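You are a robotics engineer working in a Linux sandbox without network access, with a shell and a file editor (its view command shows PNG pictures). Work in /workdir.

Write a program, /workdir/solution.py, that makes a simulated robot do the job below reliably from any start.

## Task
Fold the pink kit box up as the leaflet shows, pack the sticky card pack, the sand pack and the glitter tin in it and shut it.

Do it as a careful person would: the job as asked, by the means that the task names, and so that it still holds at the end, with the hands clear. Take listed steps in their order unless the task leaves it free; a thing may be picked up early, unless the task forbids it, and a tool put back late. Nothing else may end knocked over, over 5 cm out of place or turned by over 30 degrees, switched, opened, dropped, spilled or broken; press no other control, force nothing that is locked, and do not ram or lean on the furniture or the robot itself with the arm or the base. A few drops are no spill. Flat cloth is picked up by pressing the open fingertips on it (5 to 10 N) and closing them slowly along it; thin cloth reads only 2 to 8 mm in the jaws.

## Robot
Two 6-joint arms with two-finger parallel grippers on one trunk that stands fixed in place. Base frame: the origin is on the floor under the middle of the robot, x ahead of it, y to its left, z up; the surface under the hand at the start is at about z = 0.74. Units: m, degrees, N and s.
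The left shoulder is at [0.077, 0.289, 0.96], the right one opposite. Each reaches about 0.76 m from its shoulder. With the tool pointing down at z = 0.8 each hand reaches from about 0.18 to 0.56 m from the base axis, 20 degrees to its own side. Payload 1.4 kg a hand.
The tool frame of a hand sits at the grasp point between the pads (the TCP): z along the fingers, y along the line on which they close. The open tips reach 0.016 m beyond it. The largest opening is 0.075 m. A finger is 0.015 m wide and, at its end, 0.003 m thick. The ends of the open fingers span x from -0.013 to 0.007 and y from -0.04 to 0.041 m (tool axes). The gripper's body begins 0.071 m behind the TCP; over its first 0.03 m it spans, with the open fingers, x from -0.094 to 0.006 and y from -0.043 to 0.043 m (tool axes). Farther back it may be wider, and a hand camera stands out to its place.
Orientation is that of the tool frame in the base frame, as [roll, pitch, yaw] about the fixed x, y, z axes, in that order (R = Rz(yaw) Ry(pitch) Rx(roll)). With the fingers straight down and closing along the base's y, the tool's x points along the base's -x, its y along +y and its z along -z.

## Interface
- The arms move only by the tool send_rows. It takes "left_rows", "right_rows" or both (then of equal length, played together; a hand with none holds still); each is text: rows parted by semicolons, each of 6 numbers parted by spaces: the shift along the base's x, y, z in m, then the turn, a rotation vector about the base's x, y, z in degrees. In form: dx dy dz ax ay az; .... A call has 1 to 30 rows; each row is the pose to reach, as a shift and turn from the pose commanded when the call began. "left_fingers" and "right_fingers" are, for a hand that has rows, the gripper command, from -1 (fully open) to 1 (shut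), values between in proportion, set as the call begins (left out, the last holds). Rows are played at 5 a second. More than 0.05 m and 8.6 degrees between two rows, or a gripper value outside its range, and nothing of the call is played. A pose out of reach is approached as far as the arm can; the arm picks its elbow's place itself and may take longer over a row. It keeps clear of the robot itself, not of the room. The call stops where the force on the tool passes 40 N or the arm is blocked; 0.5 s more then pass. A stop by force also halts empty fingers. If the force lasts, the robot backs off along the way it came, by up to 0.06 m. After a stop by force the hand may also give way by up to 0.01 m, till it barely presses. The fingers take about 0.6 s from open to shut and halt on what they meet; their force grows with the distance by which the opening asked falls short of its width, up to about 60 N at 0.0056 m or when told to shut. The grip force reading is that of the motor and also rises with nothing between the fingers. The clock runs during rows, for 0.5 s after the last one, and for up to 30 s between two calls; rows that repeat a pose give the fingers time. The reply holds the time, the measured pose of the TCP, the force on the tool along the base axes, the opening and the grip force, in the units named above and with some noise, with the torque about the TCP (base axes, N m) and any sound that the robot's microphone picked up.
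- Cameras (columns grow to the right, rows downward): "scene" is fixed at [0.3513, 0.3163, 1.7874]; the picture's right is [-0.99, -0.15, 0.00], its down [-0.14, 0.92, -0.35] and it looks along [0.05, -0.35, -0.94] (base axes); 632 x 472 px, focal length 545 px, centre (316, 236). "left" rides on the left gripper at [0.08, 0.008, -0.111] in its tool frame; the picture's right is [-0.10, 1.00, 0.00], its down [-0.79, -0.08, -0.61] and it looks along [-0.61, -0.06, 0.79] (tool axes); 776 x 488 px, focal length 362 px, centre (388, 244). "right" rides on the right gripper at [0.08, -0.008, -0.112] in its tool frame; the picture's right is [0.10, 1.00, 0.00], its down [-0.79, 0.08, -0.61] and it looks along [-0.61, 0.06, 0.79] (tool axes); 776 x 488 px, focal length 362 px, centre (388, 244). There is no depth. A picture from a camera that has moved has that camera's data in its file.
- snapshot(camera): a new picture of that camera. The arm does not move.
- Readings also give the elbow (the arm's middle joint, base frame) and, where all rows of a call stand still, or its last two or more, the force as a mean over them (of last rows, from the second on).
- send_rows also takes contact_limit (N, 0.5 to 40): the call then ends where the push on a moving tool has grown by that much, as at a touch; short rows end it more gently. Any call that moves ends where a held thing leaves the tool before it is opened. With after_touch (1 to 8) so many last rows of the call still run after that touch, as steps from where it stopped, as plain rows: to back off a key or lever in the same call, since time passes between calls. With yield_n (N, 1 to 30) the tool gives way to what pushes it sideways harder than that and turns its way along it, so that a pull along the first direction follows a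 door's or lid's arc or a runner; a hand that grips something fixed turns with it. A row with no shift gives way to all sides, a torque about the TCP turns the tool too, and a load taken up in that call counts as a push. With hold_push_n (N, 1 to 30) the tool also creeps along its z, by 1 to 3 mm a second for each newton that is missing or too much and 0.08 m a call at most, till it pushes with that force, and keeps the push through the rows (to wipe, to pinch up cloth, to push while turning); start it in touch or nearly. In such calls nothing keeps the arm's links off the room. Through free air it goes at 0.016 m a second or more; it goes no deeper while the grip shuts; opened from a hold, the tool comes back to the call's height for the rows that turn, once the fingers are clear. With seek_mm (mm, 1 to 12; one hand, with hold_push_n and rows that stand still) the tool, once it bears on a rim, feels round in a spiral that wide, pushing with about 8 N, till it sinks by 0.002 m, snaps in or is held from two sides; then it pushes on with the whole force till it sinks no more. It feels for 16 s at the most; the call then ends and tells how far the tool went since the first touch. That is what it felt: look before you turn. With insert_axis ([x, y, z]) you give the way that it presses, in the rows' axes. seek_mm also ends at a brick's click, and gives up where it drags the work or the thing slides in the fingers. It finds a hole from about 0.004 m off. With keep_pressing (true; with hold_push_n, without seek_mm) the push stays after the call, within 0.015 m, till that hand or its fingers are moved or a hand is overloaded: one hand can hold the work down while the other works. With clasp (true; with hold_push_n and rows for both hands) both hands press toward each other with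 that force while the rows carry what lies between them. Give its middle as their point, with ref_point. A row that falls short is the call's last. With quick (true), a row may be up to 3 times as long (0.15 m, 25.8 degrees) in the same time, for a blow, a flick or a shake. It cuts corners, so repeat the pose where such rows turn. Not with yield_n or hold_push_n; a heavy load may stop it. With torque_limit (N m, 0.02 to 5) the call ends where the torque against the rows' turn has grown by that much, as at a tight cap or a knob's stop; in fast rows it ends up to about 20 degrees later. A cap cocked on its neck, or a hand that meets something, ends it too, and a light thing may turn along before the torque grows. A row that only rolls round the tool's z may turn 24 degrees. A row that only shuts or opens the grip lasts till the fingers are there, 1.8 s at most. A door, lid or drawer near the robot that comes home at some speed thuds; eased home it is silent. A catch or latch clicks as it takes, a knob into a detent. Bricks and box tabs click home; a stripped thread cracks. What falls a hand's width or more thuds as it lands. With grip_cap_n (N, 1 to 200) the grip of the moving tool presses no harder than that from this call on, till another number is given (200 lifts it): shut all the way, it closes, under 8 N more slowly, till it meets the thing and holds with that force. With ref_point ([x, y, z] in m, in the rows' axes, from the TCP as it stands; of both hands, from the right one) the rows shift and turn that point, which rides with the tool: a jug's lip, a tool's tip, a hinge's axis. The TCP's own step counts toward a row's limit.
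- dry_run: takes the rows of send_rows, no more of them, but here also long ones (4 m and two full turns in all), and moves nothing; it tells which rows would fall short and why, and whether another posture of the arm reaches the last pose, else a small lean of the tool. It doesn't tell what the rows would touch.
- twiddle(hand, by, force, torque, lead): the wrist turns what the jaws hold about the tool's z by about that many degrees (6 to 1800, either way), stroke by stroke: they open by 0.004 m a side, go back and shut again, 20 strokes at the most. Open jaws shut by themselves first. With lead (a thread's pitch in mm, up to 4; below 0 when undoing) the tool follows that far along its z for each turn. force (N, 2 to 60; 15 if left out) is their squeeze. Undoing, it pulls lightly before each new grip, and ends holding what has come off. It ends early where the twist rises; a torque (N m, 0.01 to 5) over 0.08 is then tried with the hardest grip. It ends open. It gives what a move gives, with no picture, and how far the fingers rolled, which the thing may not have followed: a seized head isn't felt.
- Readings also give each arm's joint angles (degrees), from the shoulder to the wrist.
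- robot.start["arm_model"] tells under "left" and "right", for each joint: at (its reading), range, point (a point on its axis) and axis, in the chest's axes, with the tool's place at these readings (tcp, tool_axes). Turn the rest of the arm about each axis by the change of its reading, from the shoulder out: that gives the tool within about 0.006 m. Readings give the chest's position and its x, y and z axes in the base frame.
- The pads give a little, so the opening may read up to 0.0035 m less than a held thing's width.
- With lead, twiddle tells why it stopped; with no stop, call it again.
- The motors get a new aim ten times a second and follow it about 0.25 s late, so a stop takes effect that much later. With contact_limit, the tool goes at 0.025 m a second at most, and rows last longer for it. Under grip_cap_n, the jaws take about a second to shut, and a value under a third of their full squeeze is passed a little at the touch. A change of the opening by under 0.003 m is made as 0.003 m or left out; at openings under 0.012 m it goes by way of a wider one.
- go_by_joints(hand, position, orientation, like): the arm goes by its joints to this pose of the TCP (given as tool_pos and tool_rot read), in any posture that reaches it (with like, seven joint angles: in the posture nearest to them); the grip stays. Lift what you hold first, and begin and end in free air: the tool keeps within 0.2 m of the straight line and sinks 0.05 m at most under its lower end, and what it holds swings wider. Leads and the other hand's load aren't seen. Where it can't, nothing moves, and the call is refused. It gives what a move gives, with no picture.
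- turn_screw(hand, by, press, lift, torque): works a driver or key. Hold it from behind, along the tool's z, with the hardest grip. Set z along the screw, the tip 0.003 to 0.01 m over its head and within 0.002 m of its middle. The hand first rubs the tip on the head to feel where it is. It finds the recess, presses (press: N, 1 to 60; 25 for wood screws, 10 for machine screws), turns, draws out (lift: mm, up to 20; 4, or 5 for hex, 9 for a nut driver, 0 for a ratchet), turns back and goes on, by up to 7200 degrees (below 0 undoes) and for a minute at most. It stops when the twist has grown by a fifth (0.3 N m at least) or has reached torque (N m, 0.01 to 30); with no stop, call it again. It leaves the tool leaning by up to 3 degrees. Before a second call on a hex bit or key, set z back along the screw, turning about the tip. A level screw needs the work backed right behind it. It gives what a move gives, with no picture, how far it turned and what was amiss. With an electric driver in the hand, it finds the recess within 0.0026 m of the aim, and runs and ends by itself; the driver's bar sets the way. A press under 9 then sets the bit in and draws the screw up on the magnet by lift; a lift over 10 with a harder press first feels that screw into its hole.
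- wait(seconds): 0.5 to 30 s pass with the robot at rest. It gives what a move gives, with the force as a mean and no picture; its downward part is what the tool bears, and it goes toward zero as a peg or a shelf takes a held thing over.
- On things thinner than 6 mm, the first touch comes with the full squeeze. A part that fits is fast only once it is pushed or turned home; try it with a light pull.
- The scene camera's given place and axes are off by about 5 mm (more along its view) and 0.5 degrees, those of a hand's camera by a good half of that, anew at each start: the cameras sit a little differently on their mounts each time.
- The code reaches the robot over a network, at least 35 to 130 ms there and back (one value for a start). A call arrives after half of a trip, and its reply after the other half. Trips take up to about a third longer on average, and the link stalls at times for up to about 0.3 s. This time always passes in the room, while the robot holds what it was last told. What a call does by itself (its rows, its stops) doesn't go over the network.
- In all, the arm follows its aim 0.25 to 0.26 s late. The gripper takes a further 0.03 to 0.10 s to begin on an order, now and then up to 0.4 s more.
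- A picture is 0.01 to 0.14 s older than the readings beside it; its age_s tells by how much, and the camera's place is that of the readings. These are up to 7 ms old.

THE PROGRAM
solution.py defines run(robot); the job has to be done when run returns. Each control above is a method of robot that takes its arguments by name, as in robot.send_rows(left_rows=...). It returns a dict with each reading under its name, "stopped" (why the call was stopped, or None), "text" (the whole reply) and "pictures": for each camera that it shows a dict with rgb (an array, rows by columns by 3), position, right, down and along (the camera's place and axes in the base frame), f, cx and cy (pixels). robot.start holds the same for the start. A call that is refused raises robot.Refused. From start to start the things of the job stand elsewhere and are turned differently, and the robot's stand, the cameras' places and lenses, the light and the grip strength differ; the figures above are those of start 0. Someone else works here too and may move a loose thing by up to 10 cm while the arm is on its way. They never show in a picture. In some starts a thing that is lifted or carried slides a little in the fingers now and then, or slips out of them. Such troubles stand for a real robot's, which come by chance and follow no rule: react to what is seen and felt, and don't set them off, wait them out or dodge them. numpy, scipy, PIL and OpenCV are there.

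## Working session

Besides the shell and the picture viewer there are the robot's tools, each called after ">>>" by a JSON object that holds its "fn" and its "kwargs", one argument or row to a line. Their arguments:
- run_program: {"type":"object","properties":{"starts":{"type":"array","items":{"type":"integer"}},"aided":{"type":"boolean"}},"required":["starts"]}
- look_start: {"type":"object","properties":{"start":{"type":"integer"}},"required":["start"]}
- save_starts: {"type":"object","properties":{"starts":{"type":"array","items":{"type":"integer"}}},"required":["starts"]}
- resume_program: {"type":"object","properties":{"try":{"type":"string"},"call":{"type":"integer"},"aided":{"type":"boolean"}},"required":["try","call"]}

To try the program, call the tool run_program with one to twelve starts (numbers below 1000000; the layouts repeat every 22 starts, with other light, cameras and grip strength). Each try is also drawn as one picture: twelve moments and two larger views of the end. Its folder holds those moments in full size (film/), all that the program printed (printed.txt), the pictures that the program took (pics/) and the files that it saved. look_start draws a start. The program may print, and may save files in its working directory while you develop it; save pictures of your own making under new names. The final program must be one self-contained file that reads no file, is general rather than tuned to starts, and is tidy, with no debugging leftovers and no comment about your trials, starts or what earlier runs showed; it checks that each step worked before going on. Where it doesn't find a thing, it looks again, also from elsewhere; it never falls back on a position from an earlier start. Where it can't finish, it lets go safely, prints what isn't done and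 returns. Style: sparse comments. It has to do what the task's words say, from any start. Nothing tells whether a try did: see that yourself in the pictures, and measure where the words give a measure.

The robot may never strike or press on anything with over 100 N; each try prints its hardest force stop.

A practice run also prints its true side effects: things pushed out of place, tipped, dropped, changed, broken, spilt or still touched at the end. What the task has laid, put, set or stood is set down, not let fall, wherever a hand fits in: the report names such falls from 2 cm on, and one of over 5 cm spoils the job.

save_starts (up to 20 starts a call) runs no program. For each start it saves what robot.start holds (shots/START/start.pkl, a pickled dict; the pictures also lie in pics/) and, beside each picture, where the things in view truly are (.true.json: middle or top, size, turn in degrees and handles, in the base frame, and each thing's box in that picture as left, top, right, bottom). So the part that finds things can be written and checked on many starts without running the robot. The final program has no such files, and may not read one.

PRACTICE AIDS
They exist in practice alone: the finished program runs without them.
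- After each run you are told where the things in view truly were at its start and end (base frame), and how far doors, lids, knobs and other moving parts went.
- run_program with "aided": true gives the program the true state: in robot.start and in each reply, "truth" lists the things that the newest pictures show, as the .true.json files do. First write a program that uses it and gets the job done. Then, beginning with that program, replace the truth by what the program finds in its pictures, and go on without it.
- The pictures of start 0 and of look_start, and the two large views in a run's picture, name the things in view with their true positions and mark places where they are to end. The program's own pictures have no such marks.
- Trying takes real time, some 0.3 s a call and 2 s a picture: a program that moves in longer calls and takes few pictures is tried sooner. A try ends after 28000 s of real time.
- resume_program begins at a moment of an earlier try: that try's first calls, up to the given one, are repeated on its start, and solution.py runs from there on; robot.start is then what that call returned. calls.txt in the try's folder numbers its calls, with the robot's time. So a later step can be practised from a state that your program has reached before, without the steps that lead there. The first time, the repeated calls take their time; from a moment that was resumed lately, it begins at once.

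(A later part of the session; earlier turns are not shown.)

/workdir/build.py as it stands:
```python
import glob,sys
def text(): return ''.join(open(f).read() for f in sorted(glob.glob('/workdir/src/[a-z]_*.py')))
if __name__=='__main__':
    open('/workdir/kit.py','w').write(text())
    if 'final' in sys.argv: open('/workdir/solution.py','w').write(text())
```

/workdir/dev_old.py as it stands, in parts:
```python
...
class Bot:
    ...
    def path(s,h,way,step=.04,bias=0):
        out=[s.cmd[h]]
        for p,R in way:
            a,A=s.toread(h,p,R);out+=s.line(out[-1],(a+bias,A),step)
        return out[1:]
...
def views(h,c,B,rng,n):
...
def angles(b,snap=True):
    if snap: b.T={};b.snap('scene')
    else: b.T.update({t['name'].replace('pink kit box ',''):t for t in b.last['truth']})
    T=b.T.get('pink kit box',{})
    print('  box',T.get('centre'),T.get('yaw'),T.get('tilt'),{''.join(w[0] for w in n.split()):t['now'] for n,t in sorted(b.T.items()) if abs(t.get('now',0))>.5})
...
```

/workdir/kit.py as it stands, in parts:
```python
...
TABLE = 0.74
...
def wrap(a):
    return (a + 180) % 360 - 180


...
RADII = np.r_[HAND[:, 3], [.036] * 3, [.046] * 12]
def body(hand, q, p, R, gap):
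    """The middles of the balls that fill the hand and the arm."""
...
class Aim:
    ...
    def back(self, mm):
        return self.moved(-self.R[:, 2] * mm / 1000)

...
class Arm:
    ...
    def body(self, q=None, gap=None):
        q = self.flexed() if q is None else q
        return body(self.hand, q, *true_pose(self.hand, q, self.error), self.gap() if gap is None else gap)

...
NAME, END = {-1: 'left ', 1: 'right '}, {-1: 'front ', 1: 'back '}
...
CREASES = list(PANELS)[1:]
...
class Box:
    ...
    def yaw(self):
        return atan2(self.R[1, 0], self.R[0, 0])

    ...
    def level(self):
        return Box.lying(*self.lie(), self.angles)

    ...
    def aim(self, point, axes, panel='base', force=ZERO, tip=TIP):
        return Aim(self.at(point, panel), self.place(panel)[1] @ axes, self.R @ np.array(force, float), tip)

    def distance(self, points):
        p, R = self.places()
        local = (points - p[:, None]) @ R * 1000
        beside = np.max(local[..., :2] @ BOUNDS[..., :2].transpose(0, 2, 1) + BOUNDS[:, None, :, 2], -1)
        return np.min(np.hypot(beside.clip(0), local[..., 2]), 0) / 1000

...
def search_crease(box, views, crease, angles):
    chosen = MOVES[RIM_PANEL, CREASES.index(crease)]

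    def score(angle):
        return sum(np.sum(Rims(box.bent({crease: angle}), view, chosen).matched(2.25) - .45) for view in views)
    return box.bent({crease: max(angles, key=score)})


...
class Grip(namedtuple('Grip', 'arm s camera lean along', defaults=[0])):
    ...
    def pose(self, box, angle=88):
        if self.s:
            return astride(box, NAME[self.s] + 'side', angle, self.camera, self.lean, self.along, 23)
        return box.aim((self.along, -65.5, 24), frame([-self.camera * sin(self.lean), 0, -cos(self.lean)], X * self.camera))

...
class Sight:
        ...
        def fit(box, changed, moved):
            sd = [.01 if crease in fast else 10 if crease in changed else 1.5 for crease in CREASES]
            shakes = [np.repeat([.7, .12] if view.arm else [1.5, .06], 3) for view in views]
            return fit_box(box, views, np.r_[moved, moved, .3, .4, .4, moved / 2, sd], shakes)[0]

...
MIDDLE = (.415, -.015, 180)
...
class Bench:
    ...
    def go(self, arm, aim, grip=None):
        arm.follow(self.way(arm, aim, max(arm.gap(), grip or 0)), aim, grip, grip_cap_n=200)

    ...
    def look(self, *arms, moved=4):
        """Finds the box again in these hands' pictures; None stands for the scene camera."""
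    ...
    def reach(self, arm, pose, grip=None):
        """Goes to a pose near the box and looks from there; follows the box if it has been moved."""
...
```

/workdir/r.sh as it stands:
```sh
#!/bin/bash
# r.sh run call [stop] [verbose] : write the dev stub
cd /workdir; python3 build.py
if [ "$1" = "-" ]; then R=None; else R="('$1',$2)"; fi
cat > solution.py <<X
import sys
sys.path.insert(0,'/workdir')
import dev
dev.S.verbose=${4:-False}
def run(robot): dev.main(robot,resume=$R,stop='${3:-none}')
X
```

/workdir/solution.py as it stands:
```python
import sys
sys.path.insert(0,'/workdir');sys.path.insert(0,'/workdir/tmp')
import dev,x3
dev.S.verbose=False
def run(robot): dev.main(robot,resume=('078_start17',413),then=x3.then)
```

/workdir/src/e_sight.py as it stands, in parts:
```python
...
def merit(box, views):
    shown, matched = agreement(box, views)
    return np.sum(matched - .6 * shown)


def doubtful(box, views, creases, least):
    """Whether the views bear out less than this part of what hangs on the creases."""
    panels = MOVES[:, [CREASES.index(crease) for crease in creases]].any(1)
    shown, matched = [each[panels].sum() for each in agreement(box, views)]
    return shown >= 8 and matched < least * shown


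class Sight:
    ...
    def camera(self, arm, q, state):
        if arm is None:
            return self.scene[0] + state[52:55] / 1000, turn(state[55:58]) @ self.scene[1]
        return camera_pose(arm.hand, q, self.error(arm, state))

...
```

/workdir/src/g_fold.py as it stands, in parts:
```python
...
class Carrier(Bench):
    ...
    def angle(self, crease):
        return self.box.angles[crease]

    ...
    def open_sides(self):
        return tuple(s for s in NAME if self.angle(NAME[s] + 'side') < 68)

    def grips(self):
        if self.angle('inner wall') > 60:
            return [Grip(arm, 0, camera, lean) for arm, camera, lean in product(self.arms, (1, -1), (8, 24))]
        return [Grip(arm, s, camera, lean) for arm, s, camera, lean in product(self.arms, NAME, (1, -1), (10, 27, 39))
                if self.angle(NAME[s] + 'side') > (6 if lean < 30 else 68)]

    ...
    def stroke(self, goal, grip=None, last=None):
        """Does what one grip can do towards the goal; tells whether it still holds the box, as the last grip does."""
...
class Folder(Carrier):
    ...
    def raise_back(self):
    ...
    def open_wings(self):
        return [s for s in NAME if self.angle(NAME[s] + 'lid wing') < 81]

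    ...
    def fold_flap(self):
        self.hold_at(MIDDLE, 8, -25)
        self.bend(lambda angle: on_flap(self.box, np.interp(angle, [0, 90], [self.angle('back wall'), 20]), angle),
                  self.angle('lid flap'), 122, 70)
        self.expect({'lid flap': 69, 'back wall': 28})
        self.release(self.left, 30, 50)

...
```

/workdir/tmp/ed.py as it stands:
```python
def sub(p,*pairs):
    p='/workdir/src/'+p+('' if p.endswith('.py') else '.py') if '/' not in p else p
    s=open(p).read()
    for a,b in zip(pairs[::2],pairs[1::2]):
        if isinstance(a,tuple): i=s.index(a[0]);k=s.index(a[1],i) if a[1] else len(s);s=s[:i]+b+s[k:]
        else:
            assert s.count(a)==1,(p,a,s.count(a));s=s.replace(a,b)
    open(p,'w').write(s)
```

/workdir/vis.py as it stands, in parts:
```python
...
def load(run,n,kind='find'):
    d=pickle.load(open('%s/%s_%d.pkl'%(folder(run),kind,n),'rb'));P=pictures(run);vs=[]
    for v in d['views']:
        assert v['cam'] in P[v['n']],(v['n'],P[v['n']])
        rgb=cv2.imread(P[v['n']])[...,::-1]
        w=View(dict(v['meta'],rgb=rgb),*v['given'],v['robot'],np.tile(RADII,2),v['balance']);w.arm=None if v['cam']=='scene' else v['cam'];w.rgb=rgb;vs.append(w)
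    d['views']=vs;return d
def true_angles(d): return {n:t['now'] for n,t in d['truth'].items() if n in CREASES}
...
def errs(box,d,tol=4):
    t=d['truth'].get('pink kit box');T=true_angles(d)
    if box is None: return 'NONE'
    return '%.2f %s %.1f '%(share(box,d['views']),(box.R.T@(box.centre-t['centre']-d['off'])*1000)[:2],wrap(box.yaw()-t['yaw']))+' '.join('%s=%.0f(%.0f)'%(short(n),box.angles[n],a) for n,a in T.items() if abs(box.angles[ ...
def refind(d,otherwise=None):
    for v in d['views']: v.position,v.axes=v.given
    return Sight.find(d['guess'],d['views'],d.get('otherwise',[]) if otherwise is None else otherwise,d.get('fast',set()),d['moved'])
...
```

```bash
cd /workdir && python3 build.py; cat vis.py; python3 vis.py 075_start5 523 2
```

```text
import sys,pickle,glob,os,re
sys.path.insert(0,'/workdir')
from kit import *
np.set_printoptions(precision=1,suppress=True,linewidth=250)
def short(n): return ''.join(w[0] for w in n.split())
def folder(run): return glob.glob('/workdir/runs/%s*'%run)[0]
def pictures(run):
    R=folder(run);ns=[int(l.split()[0]) for l in open(R+'/calls.txt') if l.strip().endswith('snapshot')]
    fs=sorted([f for f in glob.glob(R+'/pics/*.png') if not os.path.basename(f).startswith('000')],key=lambda f:int(os.path.basename(f).split('_')[0]))
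    return dict(zip(ns[::-1],fs[::-1]))
def load(run,n,kind='find'):
    d=pickle.load(open('%s/%s_%d.pkl'%(folder(run),kind,n),'rb'));P=pictures(run);vs=[]
    for v in d['views']:
        assert v['cam'] in P[v['n']],(v['n'],P[v['n']])
        rgb=cv2.imread(P[v['n']])[...,::-1]
        w=View(dict(v['meta'],rgb=rgb),*v['given'],v['robot'],np.tile(RADII,2),v['balance']);w.arm=None if v['cam']=='scene' else v['cam'];w.rgb=rgb;vs.append(w)
    d['views']=vs;return d
def true_angles(d): return {n:t['now'] for n,t in d['truth'].items() if n in CREASES}
def draw(box,views,out='/workdir/tmp/a.png',scale=1.0,crop=True):
    ims=[]
    for v in views:
        k=2;im=cv2.resize(v.rgb[...,::-1],None,fx=k,fy=k,interpolation=cv2.INTER_CUBIC);im=np.clip(im*1.4,0,255).astype('u1');im[cv2.resize(v.free,None,fx=k,fy=k)<.5]//=2
        r=Rims(box,v)
        for p,m in zip(r.pixel,r.matched()): cv2.circle(im,tuple(int(x) for x in (p+.5)*k),2,(0,255,0) if m else (255,0,0),-1)
        if crop and len(r.pixel):
            a=np.maximum(r.pixel.min(0)*k-50,0).astype(int);b=(r.pixel.max(0)*k+50).astype(int);im=im[a[1]:b[1],a[0]:b[0]]
        ims.append(cv2.resize(im,None,fx=480*scale/im.shape[0],fy=480*scale/im.shape[0],interpolation=cv2.INTER_AREA))
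    h=min(i.shape[0] for i in ims);cv2.imwrite(out,np.hstack([i[:h] for i in ims]))
def errs(box,d,tol=4):
    t=d['truth'].get('pink kit box');T=true_angles(d)
    if box is None: return 'NONE'
    return '%.2f %s %.1f '%(share(box,d['views']),(box.R.T@(box.centre-t['centre']-d['off'])*1000)[:2],wrap(box.yaw()-t['yaw']))+' '.join('%s=%.0f(%.0f)'%(short(n),box.angles[n],a) for n,a in T.items() if abs(box.angles[n]-a)>tol)
def refind(d,otherwise=None):
    for v in d['views']: v.position,v.axes=v.given
    return Sight.find(d['guess'],d['views'],d.get('otherwise',[]) if otherwise is None else otherwise,d.get('fast',set()),d['moved'])
if __name__=='__main__':
    d=load(sys.argv[1],int(sys.argv[2]));b=refind(d);print(errs(b,d));draw(b or d['guess'],d['views'],scale=float(sys.argv[3]) if len(sys.argv)>3 else 1)
0.96 [-3.9  0.1] 0.2 rlw=77(87)
```

View /workdir/tmp/a.png

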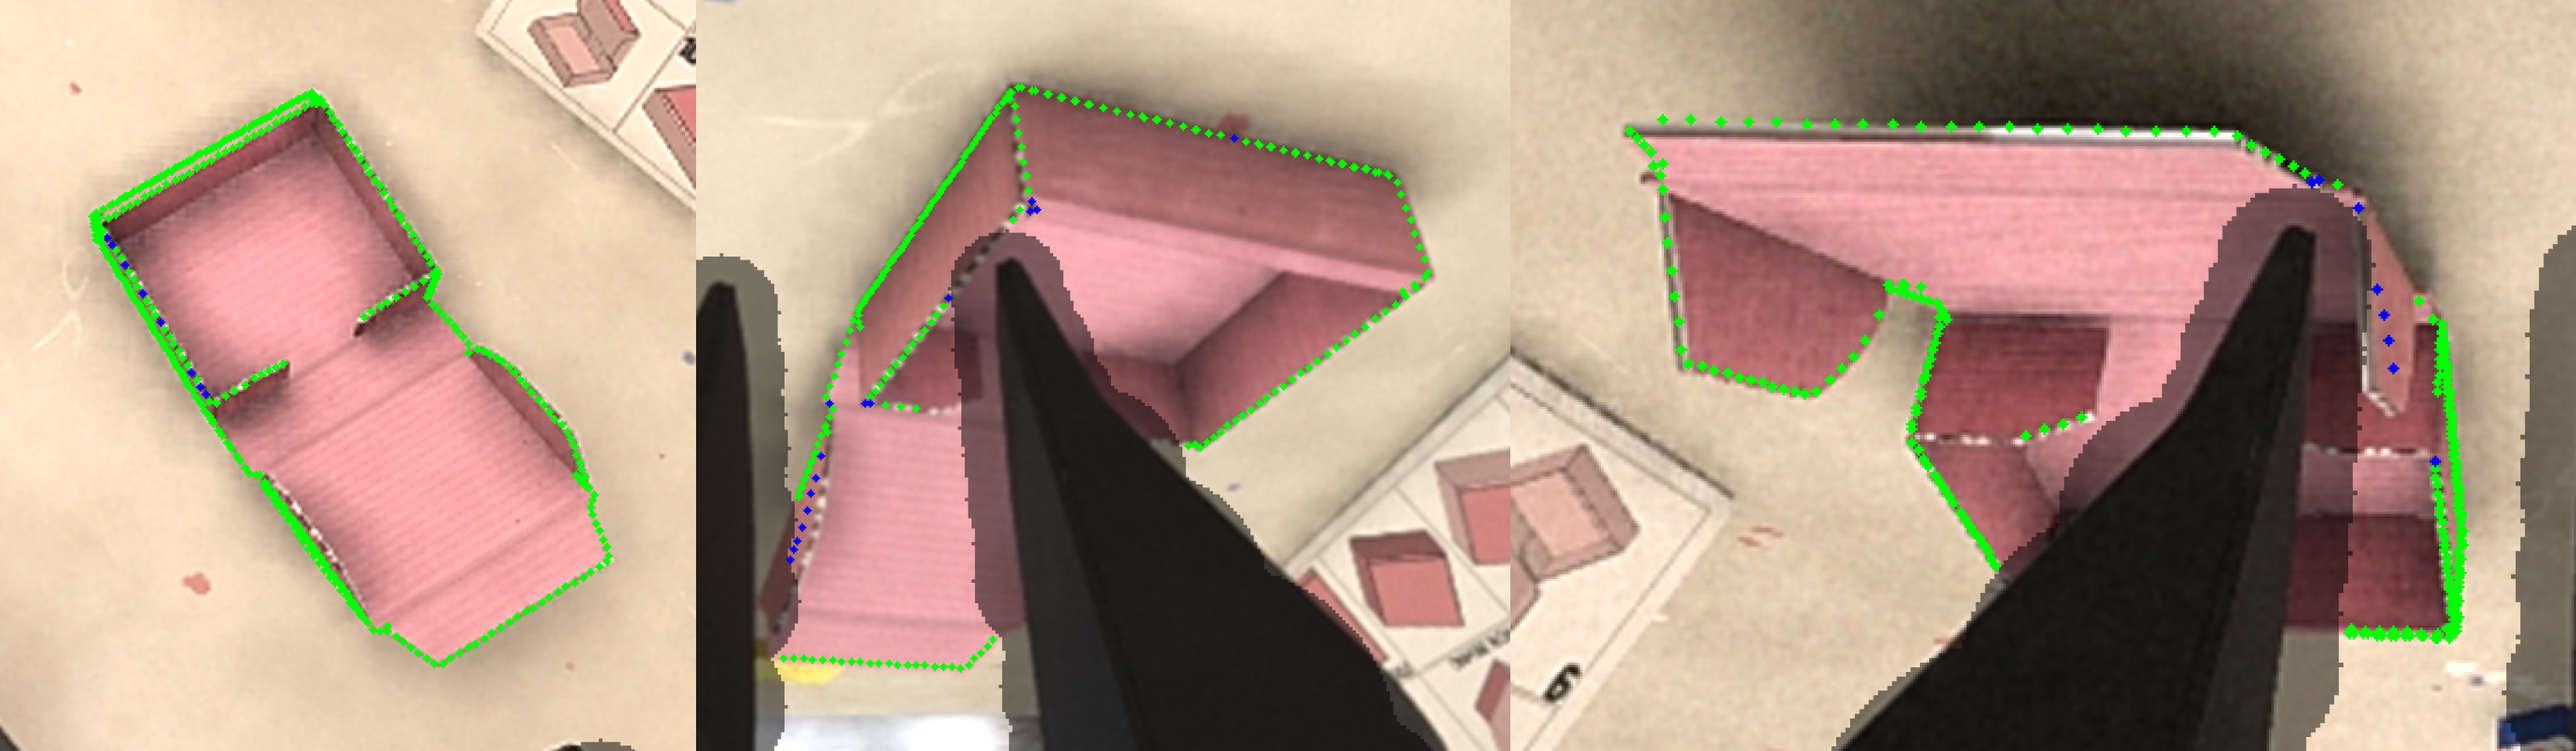

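```bash
cd /workdir && python3 vis.py 075_start5 504 1.5; ls tmp/*.py; cat tmp/t3.py 2>/dev/null | head -30
```

```text
0.91 [0.3 9.3] -2.0 
tmp/ba.py
tmp/cal.py
tmp/cal2.py
tmp/cal3.py
tmp/dev_v1.py
tmp/ed.py
tmp/f.py
tmp/f1.py
tmp/f2.py
tmp/g.py
tmp/it.py
tmp/k.py
tmp/lay.py
tmp/m.py
tmp/m2.py
tmp/m3.py
tmp/m4.py
tmp/m5.py
tmp/o.py
tmp/scan.py
tmp/selfcol.py
tmp/steps_v1.py
tmp/t1.py
tmp/t10.py
tmp/t2.py
tmp/t3.py
tmp/t4.py
tmp/t5.py
tmp/t6.py
tmp/t7.py
tmp/t8.py
tmp/t9.py
tmp/x1.py
tmp/x2.py
tmp/x3.py
import sys;sys.path.insert(0,'/workdir')
from kit import *
import pickle,json,time
np.set_printoptions(precision=1,suppress=True,linewidth=200)
class Rb:pass
r=Rb();r.start=pickle.load(open('shots/0/start.pkl','rb'));link=Link(r);A={h:Arm(link,h) for h in SIDE}
def plan(box,leans):
    W=[]
    for h,s,cam,lean in product(SIDE,(1,-1),(1,-1),leans):
        P=lever_poses(box,s,cam,lean);W.append((A[h].ease(P,75),h,s,cam,lean,P))
    W.sort(key=lambda w:-w[0]);best=(-99,)
    for e,h,s,cam,lean,P in W[:5]:
        if e<max(best[0],-5): break
        H=A['left' if h=='right' else 'right'];bodies=[A[h].posed(p,75)[1] for p in P[:4]];up=box.tipped(NAME[-s]+'side',33)
        for y,(t,az),roll in product((-40,0,40),[(0,0)]+list(product((18,36),(-90,-45,0,45,90))),(-60,0,60)):
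            at=box.at((-s*93,y,1.2));a=Aim(at,leaning(H.hand,at,t,az,roll));v=min(e,H.ease([a,a.lifted(40)],0))
            if v<=best[0]: continue
            pts=H.posed(a,0)[1];v=min(v,min(500*apart(pts,b)-5 for b in bodies),500*np.min((up.distance(pts)-RADII)[FINGERS:]))
            if v>best[0]: best=(v,round(e),h,s,cam,lean,y,t,az,roll)
    return best
for s in range(22):
    t=[t for t in json.load(open('shots/%d/pics/000_scene.true.json'%s))['things'] if t['name']=='pink kit box'][0]
    box=Box.lying(*t['centre'][:2],t['yaw']);t0=time.time();O=np.vstack(box.outlines())
    print(s,t['centre'][:2],t['yaw'],'x %.2f %.2f'%(O[:,0].min(),O[:,0].max()),*['%.0f %s'%(b[0],b[1:]) for b in (plan(box,(15,)),plan(box,(-15,0,15,30)))],'%.1f'%(time.time()-t0))
```

View /workdir/tmp/a.png

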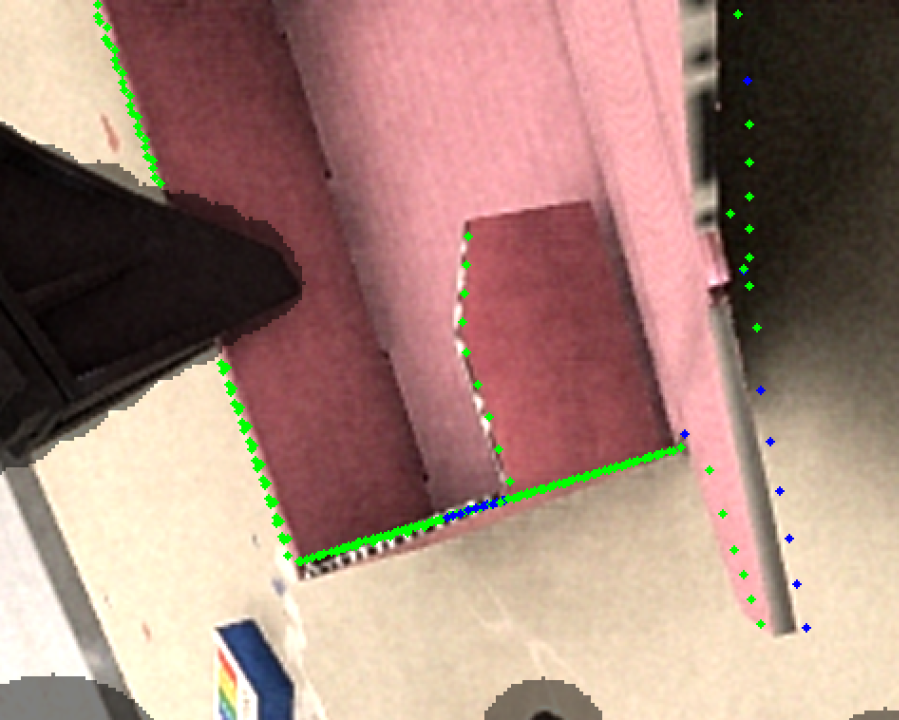

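```bash
cd /workdir && cat > tmp/reg.py <<'X'
import sys;sys.path.insert(0,'/workdir')
from vis import *
import time
bad=0;n=0;T=time.time();E=[]
for R in sorted(sum((glob.glob('/workdir/runs/%s*'%p) for p in sys.argv[1].split(',')),[])):
    run=R.split('/')[-1];lo=int(sys.argv[2]) if len(sys.argv)>2 else 0
    for k in sorted(int(re.findall(r'find_(\d+)',f)[0]) for f in glob.glob(R+'/find_*.pkl')):
        if k<lo: continue
        try: d=load(run,k)
        except Exception as e: continue
        b=refind(d);n+=1
        if b is None: print(run,k,'NONE');continue
        t=d['truth']['pink kit box'];e=(b.R.T@(b.centre-t['centre']-d['off'])*1000)[:2];y=wrap(b.yaw()-t['yaw'])
        A={c:a for c,a in true_angles(d).items() if c in d['fresh']};w=max([abs(b.angles[c]-a) for c,a in A.items()]+[0]);E.append([*e,y,w])
        if abs(e).max()>7 or abs(y)>1.8 or w>7: print(run,k,''.join(str(v.arm)[0] for v in d['views']),errs(b,d,7))
print(n,np.sqrt(np.mean(np.square(E),0)),'%.0fs'%(time.time()-T))
X
python3 tmp/reg.py 075_start5,075_start17 320
```

```text
075_start17 427 Nlr 0.97 [-6.2  2.3] -0.2 wt=42(51) iw=12(2)
075_start17 430 r 0.98 [-1.4  1.1] -0.4 wt=42(51) iw=12(2)
075_start17 438 l 1.00 [3.3 0.6] -0.5 wt=42(51) iw=12(2)
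075_start17 441 lr 0.95 [-0.3  1.4] -0.1 wt=42(54) iw=15(2)
075_start17 468 Nlr 0.98 [-6.5  2.3] -0.6 wt=43(54) iw=15(2)
075_start5 378 Nlr 0.93 [-6.5  2.7] -0.2 iw=97(44)
075_start5 381 r 0.68 [1.2 1. ] -0.3 rfe=0(85) iw=96(44)
075_start5 387 l 0.77 [1.3 0.2] 0.6 rfe=0(85) iw=96(44)
075_start5 409 Nlr 0.95 [-6.2  2.9] 0.6 rfe=0(90) wt=61(77)
075_start5 412 l 0.90 [ 0.2 -1.7] -0.1 rfe=0(90) wt=61(77)
075_start5 504 r 0.91 [0.3 9.3] -2.0 
075_start5 523 Nlr 0.96 [-3.9  0.1] 0.2 rlw=77(87)
075_start5 526 l 0.94 [ 1.9 -1.1] -0.8 rlw=77(87)
075_start5 535 r 0.87 [3.2 1.6] 0.6 rlw=77(87)
075_start5 551 Nlr 0.99 [-4.3  0.3] 0.2 rlw=77(86)
075_start5 567 r 0.84 [3.4 1. ] 1.0 rlw=77(86)
075_start5 583 Nlr 0.99 [-1.4  1.3] 0.9 rlw=78(87)
42 [ 3.1  2.1  0.6 21.4] 11s
```

```bash
cd /workdir && python3 - <<'X'
import sys;sys.path.insert(0,'tmp')
from ed import sub
sub('e_sight',('''        for crease in CREASES:
            if (crease in changed''','''        return box.level()'''),'''        for crease in CREASES:
            least = .85 if crease in changed else .45 * (box.angles[crease] < 60)
            if crease not in fast and doubtful(box, views, [crease], least):
                other = fit(search_crease(box, views, crease, range(-15, 131, 3)), (), 2)
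                box = other if merit(other, views) > merit(box, views) + 3 else box
''','''            sd = [.01 if crease in fast else 10 if crease in changed else 1.5 for crease in CREASES]
''','''            sd = [.01 if crease in fast else 10 if crease in changed else
                  4 if crease == 'back wall' and box.angles[crease] > 10 else 1.5 for crease in CREASES]
''')
X
python3 build.py; python3 tmp/reg.py 075_start5,075_start17 320
```

```text
075_start17 427 Nlr 0.97 [-6.2  2.3] -0.2 wt=42(51) iw=12(2)
075_start17 430 r 0.98 [-1.4  1.1] -0.4 wt=42(51) iw=12(2)
075_start17 438 l 1.00 [3.3 0.6] -0.5 wt=42(51) iw=12(2)
075_start17 441 lr 0.95 [-0.3  1.4] -0.1 wt=42(54) iw=15(2)
075_start17 468 Nlr 0.98 [-6.5  2.3] -0.6 wt=43(54) iw=15(2)
075_start5 378 Nlr 0.93 [-6.5  2.7] -0.2 iw=97(44)
075_start5 381 r 0.68 [1.2 1. ] -0.3 rfe=0(85) iw=96(44)
075_start5 387 l 0.77 [1.3 0.2] 0.6 rfe=0(85) iw=96(44)
075_start5 409 Nlr 0.95 [-6.2  2.9] 0.6 rfe=0(90) wt=61(77)
075_start5 412 l 0.90 [ 0.2 -1.7] -0.1 rfe=0(90) wt=61(77)
075_start5 504 r 0.90 [0.3 8.9] -2.0 
075_start5 526 l 0.95 [ 1.9 -1.1] -0.8 rlw=77(87)
075_start5 535 r 0.86 [3.2 1.6] 0.6 rlw=77(87)
075_start5 551 Nlr 0.99 [-4.3  0.3] 0.2 rlw=77(86)
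075_start5 567 r 0.85 [3.4 1. ] 1.0 rlw=77(86)
075_start5 583 Nlr 0.98 [-1.4  1.3] 0.9 rlw=78(87)
42 [ 3.1  2.1  0.6 21.3] 14s
```

```bash
cd /workdir && python3 tmp/reg.py 075 | tail -12; python3 - <<'X'
import sys;sys.path.insert(0,'tmp')
from ed import sub
sub('e_sight','''            shakes = [np.repeat([.7, .12] if view.arm else [1.5, .06], 3) for view in views]
''','''            shakes = [np.repeat([1.5, .06] if view.arm is None else [.7, .12] if view is views[0] else [2, .4], 3)
                      for view in views]
''')
X
python3 build.py; python3 tmp/reg.py 075 | tail -22
```

```text
075_start5 378 Nlr 0.93 [-6.5  2.7] -0.2 iw=97(44)
075_start5 381 r 0.68 [1.2 1. ] -0.3 rfe=0(85) iw=96(44)
075_start5 387 l 0.77 [1.3 0.2] 0.6 rfe=0(85) iw=96(44)
075_start5 409 Nlr 0.95 [-6.2  2.9] 0.6 rfe=0(90) wt=61(77)
075_start5 412 l 0.90 [ 0.2 -1.7] -0.1 rfe=0(90) wt=61(77)
075_start5 504 r 0.90 [0.3 8.9] -2.0 
075_start5 526 l 0.95 [ 1.9 -1.1] -0.8 rlw=77(87)
075_start5 535 r 0.86 [3.2 1.6] 0.6 rlw=77(87)
075_start5 551 Nlr 0.99 [-4.3  0.3] 0.2 rlw=77(86)
075_start5 567 r 0.85 [3.4 1. ] 1.0 rlw=77(86)
075_start5 583 Nlr 0.98 [-1.4  1.3] 0.9 rlw=78(87)
126 [ 2.4  1.9  0.6 12.4] 42s
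075_start0 399 lr 0.88 [-1.6  0.1] -0.7 rfe=80(89)
075_start0 427 Nlr 0.99 [-1.4  0.2] -0.3 wt=27(50) iw=86(58)
075_start17 400 lr 0.91 [0.  1.9] -0.1 lfe=81(89)
075_start17 427 Nlr 0.99 [-4.   1.5] -0.2 wt=42(51) iw=13(2)
075_start17 430 r 0.98 [-1.4  1.1] -0.4 wt=42(51) iw=12(2)
075_start17 438 l 1.00 [3.3 0.6] -0.5 wt=42(51) iw=12(2)
075_start17 441 lr 0.96 [0.8 1.8] -0.3 wt=43(54) iw=14(2)
075_start17 468 Nlr 0.99 [-4.   1.1] -0.6 wt=44(54) iw=15(2)
075_start5 378 Nlr 0.94 [-3.3  1.1] -0.2 iw=94(44)
075_start5 381 r 0.68 [1.2 1. ] -0.3 rfe=0(85) iw=96(44)
075_start5 387 l 0.77 [1.3 0.2] 0.6 rfe=0(85) iw=96(44)
075_start5 409 Nlr 0.96 [-2.5  1.3] 0.6 rfe=75(90) wt=70(77)
075_start5 412 l 0.90 [ 0.2 -1.7] -0.1 rfe=0(90) wt=61(77)
075_start5 504 r 0.90 [0.3 8.9] -2.0 
075_start5 526 l 0.95 [ 1.9 -1.1] -0.8 rlw=77(87)
075_start5 535 r 0.86 [3.2 1.6] 0.6 rlw=77(87)
075_start5 551 Nlr 0.98 [-1.6  0. ] 0.2 rlw=77(86)
075_start5 567 r 0.85 [3.4 1. ] 1.0 rlw=77(86)
075_start5 583 Nlr 0.98 [-0.2  1.3] 1.0 rlw=77(87)
126 [ 1.7  1.7  0.6 12.5] 40s
```

```bash
cd /workdir && python3 - <<'X'
import sys;sys.path.insert(0,'tmp')
from ed import sub
sub('g_fold','''                if self.angle(NAME[s] + 'side') > (6 if lean < 30 else 68)]''','''                if lean < 30 or s not in self.open_sides()]''',
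'''        if self.grips():
            return self.stroke(MIDDLE)
''','''        lower, higher = sorted(self.angle(name + 'side') for name in NAME.values())
        if lower > 6 or higher > 30:
            return self.stroke(MIDDLE)
''','''        if raised > 25 and self.angle('wall top') > 25:''','''        if raised > 25 and rolled > 35:''',
'''        self.reach(arm, lambda: pose(start).back(50), 32)''','''        self.reach(arm, lambda: pose(start).back(50), 32 if start < 45 else 18)''',
'''lid wing') < 81]''','''lid wing') < 73]''',
'''        s = self.open_wings()[0]
''','''        if self.angle('back wall') < 16:
            return self.raise_back()
        s = self.open_wings()[0]
''','''    def fold_flap(self):
''','''    def fold_flap(self):
        if self.angle('back wall') < 16:
            return self.raise_back()
''')
sub('f_bench','''        for _ in range(3):
            self.go(arm, pose(), grip)
            self.look(arm)
''','''        helping = [self.other(arm)] * self.near_box(self.other(arm))
        for _ in range(3):
            self.go(arm, pose(), grip)
            self.look(arm, *helping)
''','''    def let_go(self):
''','''    def near_box(self, arm):
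        return bool(self.box and np.min(self.box.distance(arm.body()) - RADII) < .02)

    def let_go(self):
''','''                if self.box and np.min(self.box.distance(arm.body()) - RADII) < .02 or arm.aim.p[2] < TABLE + .06:''','''                if self.near_box(arm) or arm.aim.p[2] < TABLE + .06:''',
'''        """Finds the box again in these hands' pictures; None stands for the scene camera."""''','''        """Finds the box again in these hands' pictures, of which the first counts most; None is the scene camera."""''')
X
sed -i 's/^Job.tabs_home=.*/&;Job.seat_tabs=lambda s:True/' mock.py; python3 build.py; python3 mock.py '[0,10]'; ./r.sh - 0
```

```text
0 [  0.51  -0.08 -17.  ] [] [315, 2001] 29s DRAG(37 -7 -49) lever(r 1 -1 12) r1(40 -9 -30)2 r1(37 -12 -135)7 l-1(42 -2 180)3 l-1(42 -2 180)0 l0(42 -2 180)0 l0(48 -1 148)3 l0(49 6 172)3 l0(42 -2 180)3
10 [ 0.4  -0.05 69.  ] [] [315, 1965] 30s lever(r -1 1 0) r-1(43 -5 69)1 fold_sides 12s l1(43 3 75)2 l1(44 3 90)1 r-1(42 -2 180)6 r-1(42 -2 180)0 l0(42 -2 180)0 l0(48 -1 148)3 l0(49 6 172)3 l0(42 -2 180)3
```

>>> {"fn": "run_program", "kwargs": {
  "starts": [0,5,10,17],
  "aided": true
}}

```text
start 0: the program ran to its end; ended at 1093 s after 776 calls; force stops 1, the hardest at 40 N; side effects: none; picture: runs/080_start0/film.png
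truly, at the start (base frame, m): pink kit box middle [0.51, -0.084, 0.741], turned -17.0 degrees; sticky card pack middle [0.283, -0.243, 0.748], turned 75.0 degrees; pink kit box inside top [0.51, -0.083, 0.743], turned -17.0 degrees; sand pack middle [0.356, 0.245, 0.749], turned -153.0 degrees; glitter tin middle [0.323, 0.147, 0.749], turned -90.0 degrees; pink kit box left front ear middle [0.387, -0.145, 0.741], turned to -0.0 degrees (shut 90.0, open 0.0); pink kit box left side middle [0.415, -0.055, 0.741], turned to -0.0 degrees (shut 90.0, open 0.0); pink kit box left back ear middle [0.443, 0.032, 0.741], turned to 0.0 degrees (shut 90.0, open 0.0); pink kit box left lid wing middle [0.479, 0.115, 0.741], turned to 0.0 degrees (shut 90.0, open 0.0); pink kit box front wall middle [0.482, -0.172, 0.741], turned to -0.0 degrees (shut 90.0, open 0.0); pink kit box wall top middle [0.475, -0.197, 0.741], turned to -0.0 degrees (shut 90.0, open 0.0); pink kit box inner wall middle [0.467, -0.221, 0.741], turned to 0.0 degrees (shut 90.0, open 0.0); pink kit box back wall middle [0.537, 0.003, 0.741], turned to -0.0 degrees (shut 90.0, open 0.0); pink kit box lid middle [0.563, 0.086, 0.741], turned to 0.0 degrees (shut 90.0, open 0.0); pink kit box right front ear middle [0.576, -0.204, 0.741], turned to -0.0 degrees (shut 90.0, open 0.0); pink kit box lid flap middle [0.587, 0.164, 0.741], turned to 0.0 degrees (shut 90.0, open 0.0)
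truly, at the end (base frame, m): pink kit box inside top [0.419, 0.002, 0.743], turned -179.0 degrees; pink kit box wall top middle [0.418, 0.07, 0.787], turned to 80.3 degrees (shut 90.0, open 0.0); pink kit box right back ear middle [0.369, -0.063, 0.764], turned to 89.4 degrees (shut 90.0, open 0.0); pink kit box back wall middle [0.42, -0.066, 0.764], turned to 87.2 degrees (shut 90.0, open 0.0); pink kit box front wall middle [0.418, 0.073, 0.764], turned to 89.4 degrees (shut 90.0, open 0.0); pink kit box inner wall middle [0.418, 0.066, 0.765], turned to 98.7 degrees (shut 90.0, open 0.0); pink kit box lid flap middle [0.418, 0.062, 0.767], turned to 86.0 degrees (shut 90.0, open 0.0); pink kit box right lid wing middle [0.347, -0.002, 0.769], turned to 87.8 degrees (shut 90.0, open 0.0); pink kit box lid middle [0.419, -0.003, 0.786], turned to 93.6 degrees (shut 90.0, open 0.0); pink kit box right side middle [0.342, 0.003, 0.764], turned to 89.3 degrees (shut 90.0, open 0.0); pink kit box left side middle [0.496, 0.005, 0.764], turned to 89.3 degrees (shut 90.0, open 0.0)
truly, parts that move: pink kit box left front ear turns from 90 (shut) to 0 (open) degrees: -0 at the start, -33.9 to 146.7 on the way, 89.6 at the end; pink kit box left side turns from 90 (shut) to 0 (open) degrees: -0 at the start, -0 to 150.1 on the way, 89.3 at the end; pink kit box left back ear turns from 90 (shut) to 0 (open) degrees: 0 at the start, -34.5 to 162.1 on the way, 89.3 at the end; pink kit box left lid wing turns from 90 (shut) to 0 (open) degrees: 0 at the start, 0 to 154.9 on the way, 87.7 at the end; pink kit box front wall turns from 90 (shut) to 0 (open) degrees: -0 at the start, -0 to 90.6 on the way, 89.4 at the end; pink kit box wall top turns from 90 (shut) to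 0 (open) degrees: -0 at the start, -0 to 94.8 on the way, 80.3 at the end; pink kit box inner wall turns from 90 (shut) to 0 (open) degrees: 0 at the start, 0 to 110.3 on the way, 98.7 at the end; pink kit box back wall turns from 90 (shut) to 0 (open) degrees: -0 at the start, -1.7 to 90.6 on the way, 87.2 at the end

start 5: the program ran to its end; ended at 1040 s after 699 calls; force stops 0; side effects: none; picture: runs/080_start5/film.png
truly, at the start (base frame, m): pink kit box middle [0.474, 0.082, 0.741], turned 131.0 degrees; sticky card pack middle [0.524, -0.185, 0.748], turned 169.0 degrees; pink kit box inside top [0.472, 0.081, 0.743], turned 131.0 degrees; sand pack middle [0.502, 0.346, 0.749], turned 119.0 degrees; glitter tin middle [0.271, 0.233, 0.749], turned 71.0 degrees; pink kit box right side middle [0.408, 0.157, 0.741], turned to -0.0 degrees (shut 90.0, open 0.0); pink kit box right back ear middle [0.34, 0.097, 0.741], turned to 0.0 degrees (shut 90.0, open 0.0); pink kit box right lid wing middle [0.279, 0.03, 0.741], turned to 0.0 degrees (shut 90.0, open 0.0); pink kit box lid flap middle [0.278, -0.089, 0.741], turned to 0.0 degrees (shut 90.0, open 0.0); pink kit box right front ear middle [0.48, 0.219, 0.741], turned to -0.0 degrees (shut 90.0, open 0.0); pink kit box lid middle [0.339, -0.035, 0.741], turned to 0.0 degrees (shut 90.0, open 0.0); pink kit box back wall middle [0.405, 0.022, 0.741], turned to -0.0 degrees (shut 90.0, open 0.0); pink kit box left lid wing middle [0.396, -0.104, 0.741], turned to 0.0 degrees (shut 90.0, open 0.0); pink kit box front wall middle [0.543, 0.142, 0.741], turned to -0.0 degrees (shut 90.0, open 0.0); pink kit box wall top middle [0.562, 0.159, 0.741], turned to -0.0 degrees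 (shut 90.0, open 0.0); pink kit box left back ear middle [0.47, -0.052, 0.741], turned to 0.0 degrees (shut 90.0, open 0.0)
truly, at the end (base frame, m): pink kit box inside top [0.421, -0.007, 0.743], turned -180.0 degrees; pink kit box right back ear middle [0.37, -0.071, 0.764], turned to 89.4 degrees (shut 90.0, open 0.0); pink kit box wall top middle [0.42, 0.061, 0.787], turned to 79.4 degrees (shut 90.0, open 0.0); pink kit box back wall middle [0.421, -0.075, 0.764], turned to 87.2 degrees (shut 90.0, open 0.0); pink kit box front wall middle [0.42, 0.064, 0.764], turned to 89.5 degrees (shut 90.0, open 0.0); pink kit box inner wall middle [0.42, 0.057, 0.766], turned to 99.6 degrees (shut 90.0, open 0.0); pink kit box right lid wing middle [0.348, -0.01, 0.769], turned to 87.5 degrees (shut 90.0, open 0.0); pink kit box lid middle [0.421, -0.012, 0.786], turned to 93.4 degrees (shut 90.0, open 0.0); pink kit box right side middle [0.344, -0.006, 0.764], turned to 89.2 degrees (shut 90.0, open 0.0); pink kit box left side middle [0.497, -0.004, 0.764], turned to 89.2 degrees (shut 90.0, open 0.0)
truly, parts that move: pink kit box right side turns from 90 (shut) to 0 (open) degrees: -0 at the start, -0 to 148.7 on the way, 89.2 at the end; pink kit box right back ear turns from 90 (shut) to 0 (open) degrees: 0 at the start, -28.8 to 162.1 on the way, 89.4 at the end; pink kit box right lid wing turns from 90 (shut) to 0 (open) degrees: 0 at the start, 0 to 153.9 on the way, 87.5 at the end; pink kit box lid flap turns from 90 (shut) to 0 (open) degrees: 0 at the start, -14.2 to 121.8 on the way, 86.2 at the end; pink kit box right front ear turns from 90 (shut) to 0 (open) degrees: -0 at the start, -28.3 to 142.6 on the way, 89.6 at the end; pink kit box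 lid turns from 90 (shut) to 0 (open) degrees: 0 at the start, -1.6 to 93.4 on the way, 93.4 at the end; pink kit box back wall turns from 90 (shut) to 0 (open) degrees: -0 at the start, -0.6 to 90.6 on the way, 87.2 at the end; pink kit box left lid wing turns from 90 (shut) to 0 (open) degrees: 0 at the start, 0 to 154.7 on the way, 87.9 at the end

start 10: the program ran to its end; ended at 446 s after 281 calls; force stops 0; side effects: none; picture: runs/080_start10/film.png
truly, at the start (base frame, m): pink kit box middle [0.395, -0.048, 0.741], turned 69.0 degrees; sticky card pack middle [0.284, -0.226, 0.748], turned 124.0 degrees; pink kit box inside top [0.393, -0.048, 0.743], turned 69.0 degrees; sand pack middle [0.308, 0.267, 0.749], turned -37.0 degrees; glitter tin middle [0.645, 0.271, 0.749], turned -159.0 degrees; pink kit box left back ear middle [0.274, -0.107, 0.741], turned to 0.0 degrees (shut 90.0, open 0.0); pink kit box left side middle [0.359, -0.141, 0.741], turned to -0.0 degrees (shut 90.0, open 0.0); pink kit box right back ear middle [0.346, 0.077, 0.741], turned to 0.0 degrees (shut 90.0, open 0.0); pink kit box right lid wing middle [0.259, 0.1, 0.741], turned to 0.0 degrees (shut 90.0, open 0.0); pink kit box back wall middle [0.31, -0.015, 0.741], turned to -0.0 degrees (shut 90.0, open 0.0); pink kit box left lid wing middle [0.194, -0.065, 0.741], turned to 0.0 degrees (shut 90.0, open 0.0); pink kit box lid middle [0.229, 0.017, 0.741], turned to -0.0 degrees (shut 90.0, open 0.0); pink kit box right side middle [0.431, 0.044, 0.741], turned to -0.0 degrees (shut 90.0, open 0.0); pink kit box left front ear middle [0.447, -0.175, 0.741], turned to -0.0 degrees (shut 90.0, open 0.0); pink kit box front wall middle [0.481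, -0.082, 0.741], turned to -0.0 degrees (shut 90.0, open 0.0); pink kit box wall top middle [0.505, -0.091, 0.741], turned to -0.0 degrees (shut 90.0, open 0.0)
truly, at the end (base frame, m): pink kit box middle [0.393, -0.04, 0.742], turned 71.0 degrees; sticky card pack middle [0.338, -0.456, 0.748], turned 124.0 degrees; pink kit box inside top [0.392, -0.039, 0.743], turned 71.0 degrees; sand pack middle [0.301, 0.388, 0.749], turned -38.0 degrees; glitter tin middle [0.411, 0.378, 0.749], turned -159.0 degrees; pink kit box left side middle [0.36, -0.133, 0.745], turned to 8.8 degrees (shut 90.0, open 0.0); pink kit box left front ear middle [0.449, -0.164, 0.745], turned to -0.1 degrees (shut 90.0, open 0.0); pink kit box left back ear middle [0.275, -0.103, 0.745], turned to -0.1 degrees (shut 90.0, open 0.0); pink kit box right lid wing middle [0.252, 0.104, 0.742], turned to 0.4 degrees (shut 90.0, open 0.0); pink kit box right back ear middle [0.34, 0.084, 0.742], turned to 0.1 degrees (shut 90.0, open 0.0); pink kit box right side middle [0.426, 0.054, 0.742], turned to 0.5 degrees (shut 90.0, open 0.0); pink kit box left lid wing middle [0.193, -0.064, 0.742], turned to -0.6 degrees (shut 90.0, open 0.0); pink kit box front wall middle [0.48, -0.07, 0.742], turned to 0.2 degrees (shut 90.0, open 0.0); pink kit box wall top middle [0.504, -0.079, 0.742], turned to -0.1 degrees (shut 90.0, open 0.0); pink kit box back wall middle [0.307, -0.009, 0.742], turned to -0.0 degrees (shut 90.0, open 0.0); pink kit box inner wall middle [0.528, -0.087, 0.742], turned to -0.1 degrees (shut 90.0, open 0.0)
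truly, parts that move: pink kit box left back ear turns from 90 (shut) to 0 (open) degrees: 0 at the start, -0.1 to 0.1 on the way, -0.1 at the end; pink kit box left side turns from 90 (shut) to 0 (open) degrees: -0 at the start, -0.4 to 8.8 on the way, 8.8 at the end; pink kit box right back ear turns from 90 (shut) to 0 (open) degrees: 0 at the start, 0 to 0.1 on the way, 0.1 at the end; pink kit box right lid wing turns from 90 (shut) to 0 (open) degrees: 0 at the start, 0 to 1.1 on the way, 0.4 at the end; pink kit box back wall turns from 90 (shut) to 0 (open) degrees: -0 at the start, -0 to 0.2 on the way, -0 at the end; pink kit box left lid wing turns from 90 (shut) to 0 (open) degrees: 0 at the start, -1.1 to 0 on the way, -0.6 at the end; pink kit box lid turns from 90 (shut) to 0 (open) degrees: -0 at the start, -0 to 0.4 on the way, -0 at the end; pink kit box right side turns from 90 (shut) to 0 (open) degrees: -0 at the start, -0 to 0.7 on the way, 0.5 at the end

start 17: the program ran to its end; ended at 1091 s after 721 calls; force stops 0; side effects: none; picture: runs/080_start17/film.png
truly, at the start (base frame, m): pink kit box middle [0.483, -0.165, 0.741], turned -11.0 degrees; sticky card pack middle [0.376, -0.447, 0.748], turned -148.0 degrees; pink kit box inside top [0.483, -0.163, 0.743], turned -11.0 degrees; sand pack middle [0.451, 0.235, 0.749], turned -87.0 degrees; glitter tin middle [0.524, 0.25, 0.749], turned -32.0 degrees; pink kit box left front ear middle [0.367, -0.238, 0.741], turned to -0.0 degrees (shut 90.0, open 0.0); pink kit box left side middle [0.386, -0.145, 0.741], turned to -0.0 degrees (shut 90.0, open 0.0); pink kit box front wall middle [0.465, -0.255, 0.741], turned to -0.0 degrees (shut 90.0, open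 0.0); pink kit box wall top middle [0.46, -0.28, 0.741], turned to -0.0 degrees (shut 90.0, open 0.0); pink kit box inner wall middle [0.455, -0.305, 0.741], turned to 0.0 degrees (shut 90.0, open 0.0); pink kit box left back ear middle [0.404, -0.056, 0.741], turned to 0.0 degrees (shut 90.0, open 0.0); pink kit box left lid wing middle [0.432, 0.03, 0.741], turned to 0.0 degrees (shut 90.0, open 0.0); pink kit box back wall middle [0.501, -0.075, 0.741], turned to -0.0 degrees (shut 90.0, open 0.0); pink kit box right front ear middle [0.562, -0.277, 0.741], turned to -0.0 degrees (shut 90.0, open 0.0); pink kit box right side middle [0.58, -0.184, 0.741], turned to -0.0 degrees (shut 90.0, open 0.0); pink kit box lid middle [0.518, 0.01, 0.741], turned to 0.0 degrees (shut 90.0, open 0.0)
truly, at the end (base frame, m): pink kit box middle [0.419, -0.011, 0.741], turned 179.0 degrees; pink kit box right back ear middle [0.367, -0.076, 0.764], turned to 89.3 degrees (shut 90.0, open 0.0); pink kit box back wall middle [0.419, -0.081, 0.764], turned to 86.9 degrees (shut 90.0, open 0.0); pink kit box wall top middle [0.42, 0.055, 0.787], turned to 83.7 degrees (shut 90.0, open 0.0); pink kit box front wall middle [0.42, 0.058, 0.764], turned to 89.4 degrees (shut 90.0, open 0.0); pink kit box lid flap middle [0.42, 0.047, 0.775], turned to 88.7 degrees (shut 90.0, open 0.0); pink kit box lid middle [0.419, -0.018, 0.79], turned to 90.2 degrees (shut 90.0, open 0.0); pink kit box right lid wing middle [0.347, -0.014, 0.773], turned to 87.5 degrees (shut 90.0, open 0.0); pink kit box right side middle [0.342, -0.01, 0.764], turned to 89.1 degrees (shut 90.0, open 0.0); pink kit box left side middle [0.496, -0.012, 0.764], turned to 89.1 degrees (shut 90.0, open 0.0)
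truly, parts that move: pink kit box left front ear turns from 90 (shut) to 0 (open) degrees: -0 at the start, -34.4 to 151.4 on the way, 89.6 at the end; pink kit box left side turns from 90 (shut) to 0 (open) degrees: -0 at the start, -0 to 150.2 on the way, 89.1 at the end; pink kit box front wall turns from 90 (shut) to 0 (open) degrees: -0 at the start, -0 to 90.6 on the way, 89.4 at the end; pink kit box wall top turns from 90 (shut) to 0 (open) degrees: -0 at the start, -0 to 96.6 on the way, 83.7 at the end; pink kit box inner wall turns from 90 (shut) to 0 (open) degrees: 0 at the start, 0 to 109.9 on the way, 95.4 at the end; pink kit box left back ear turns from 90 (shut) to 0 (open) degrees: 0 at the start, -35 to 159.8 on the way, 89.3 at the end; pink kit box left lid wing turns from 90 (shut) to 0 (open) degrees: 0 at the start, 0 to 154.6 on the way, 87.9 at the end; pink kit box back wall turns from 90 (shut) to 0 (open) degrees: -0 at the start, -0.8 to 90.6 on the way, 86.9 at the end
```

```bash
cd /workdir; python3 sm.py 080
```

```text
## 080_start0
#63 clr  | #95 clr  | #126 clr  | #158 sides  | #181 sides 
    !!! FAILED the fingertip slid off the blank's edge fold_sides:1638>lever:1617
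    | #212 sides ls=24>12 rs=109>58
    #239 overfold:1497>stroke STOP row 8 (right hand): the force on the tool passed its limit at 40 N (t
    !!! FAILED stop fold_sides:1639>stroke:1511>overfold:1497>move:368>play:445
    | #249 sides rs=150>85 rfe=-13 rbe=-13 | #275 sides ls=150>85 lfe=-14 lbe=-14 | #309 ears ls=86 lbe=162>91 | #332 ears rs=87 rbe=158>90 | #355 ears rs=85 ls=86 lfe=147>83 | #378 ears rfe=136>76 rs=87 | #401 front rs=88 fw=89 wt=94>72 iw=105 lfe=90 ls=89 rfe=91 [#421 lr err 0 2 -1 rfe-10]
    #431 roll_in:1700>fold_front STOP row 2 (left hand): the held thing left the tool
    #433 roll_in:1700>fold_front STOP row 2 (left hand): the held thing left the tool | #457 press_tabs wt=81 iw=98 (click click) | #469 raise_back bw=35 | #502 wings llw=154>89 bw=32 lf=-1 | #537 wings rlw=154>88 bw=28 | #573 flap lf=122>68 bw=23 | #609 pack 
    !!! FAILED the sand pack has been moved pack:2068>transfer:1997
    | #622 pack  | #656 pack  | #693 pack  | #729 shut bw=87 l=91 lf=111>89 lbe=89 | #766 press_lid l=93 lf=86 | LEFT [] | END t=1092 real=1234 calls=776 lfe=90 ls=89 fw=89 wt=80 iw=99 lbe=89 bw=87 rfe=90 llw=88 rs=89 l=94 rbe=89 rlw=88 lf=86
## 080_start10
#62 clr  | #94 clr  | #126 clr  | #158 sides 
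    !!! FAILED the fingertip slid off the blank's edge fold_sides:1638>lever:1617
    | #189 sides 
    !!! FAILED the fingertip slid off the blank's edge fold_sides:1638>lever:1617
    | #220 sides 
    !!! FAILED the fingertip slid off the blank's edge fold_sides:1638>lever:1617
    | #250 sides 
    !!! FAILED the fingertip slid off the blank's edge fold_sides:1638>lever:1617
    | #281 sides  | halted | END t=446 real=374 calls=281 lbe=-0 ls=9 bw=-0 llw=-1 l=-0 lfe=-0 fw=0 rbe=0 rs=0 wt=-0 rlw=0 rfe=0 iw=-0 lf=-0
## 080_start17
#62 clr  [#65 spot sp None NONE] [#68 spot sp left NONE] [#73 spot sp left NONE] [#78 spot sp right NONE] [#83 spot sp left NONE] [#88 spot sp right NONE] | #120 clr  | #133 clr  [#136 spot gt None NONE] | #170 sides  | #193 sides ls=34>16 rs=150>88 rfe=-14 rbe=-14 | #238 sides rs=88 | #258 sides ls=150>86 rs=86 lfe=-15 lbe=-15 | #293 ears ls=88 lbe=160>90 | #316 ears ls=86 rs=88 rbe=165>93 | #339 ears lfe=151>86 | #362 ears rfe=143>81 | #385 front rs=89 fw=89 wt=96>81 iw=100 lfe=91 rfe=89 ls=88
    #416 roll_in:1700>fold_front STOP row 2 (left hand): the held thing left the tool (click click) | #441 raise_back bw=35 | #470 wings llw=154>89 bw=32 lf=-1 | #506 wings rlw=154>88 bw=27 | #542 flap bw=23 lf=122>69 | #578 pack  | #614 pack  | #649 pack  | #685 shut iw=97 wt=83 bw=87 l=90 lf=118>90 rbe=89 | LEFT [] | END t=1090 real=1216 calls=721 lfe=90 ls=89 fw=89 wt=84 iw=95 lbe=89 bw=87 rfe=90 rs=89 llw=88 l=90 lf=89 rlw=88 rbe=89
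## 080_start5
#64 clr  | #96 clr  | #126 clr  | #158 sides rs=149>84 ls=35>17 rbe=-12 rfe=-12 | #202 sides ls=150>85 lbe=-13 lfe=-13 | #237 ears ls=87 lbe=158>89 | #260 ears ls=85 rs=85 rbe=162>91 | #283 ears ls=87 lfe=155>88 | #306 ears rs=85 rfe=143>81 | #329 front rs=88 fw=90 wt=90>76 iw=102 rfe=90 lfe=91 ls=89
    #360 roll_in:1700>fold_front STOP row 2 (left hand): the held thing left the tool | #386 press_tabs wt=81 iw=98 (click click) | #398 raise_back bw=35 | #427 wings iw=100 llw=154>89 lf=-1 bw=33 | #463 wings rlw=153>88 bw=29 | #499 flap lf=122>68 bw=24 | #535 pack  | #569 pack  | #605 pack  | #640 shut l=90 bw=88 lf=117>91 rbe=89 [#677 slr err -2 1 1 wt+10 iw-10] | #678 press_lid lf=87 l=93 [#680 l err 0 0 0 wt+10 iw-10] [#688 slr err -2 0 1 wt+10 iw-10] | #689 press_lid  [#691 l err 0 0 0 wt+10 iw-10] [#699 slr err -2 0 1 wt+10 iw-10] | LEFT ['press the lid home'] | END t=1040 real=1137 calls=699 rlw=88 lf=86 l=93 rbe=89 bw=87 llw=88 lbe=89 rs=89 ls=89 rfe=90 fw=90 wt=79 iw=100 lfe=90
```

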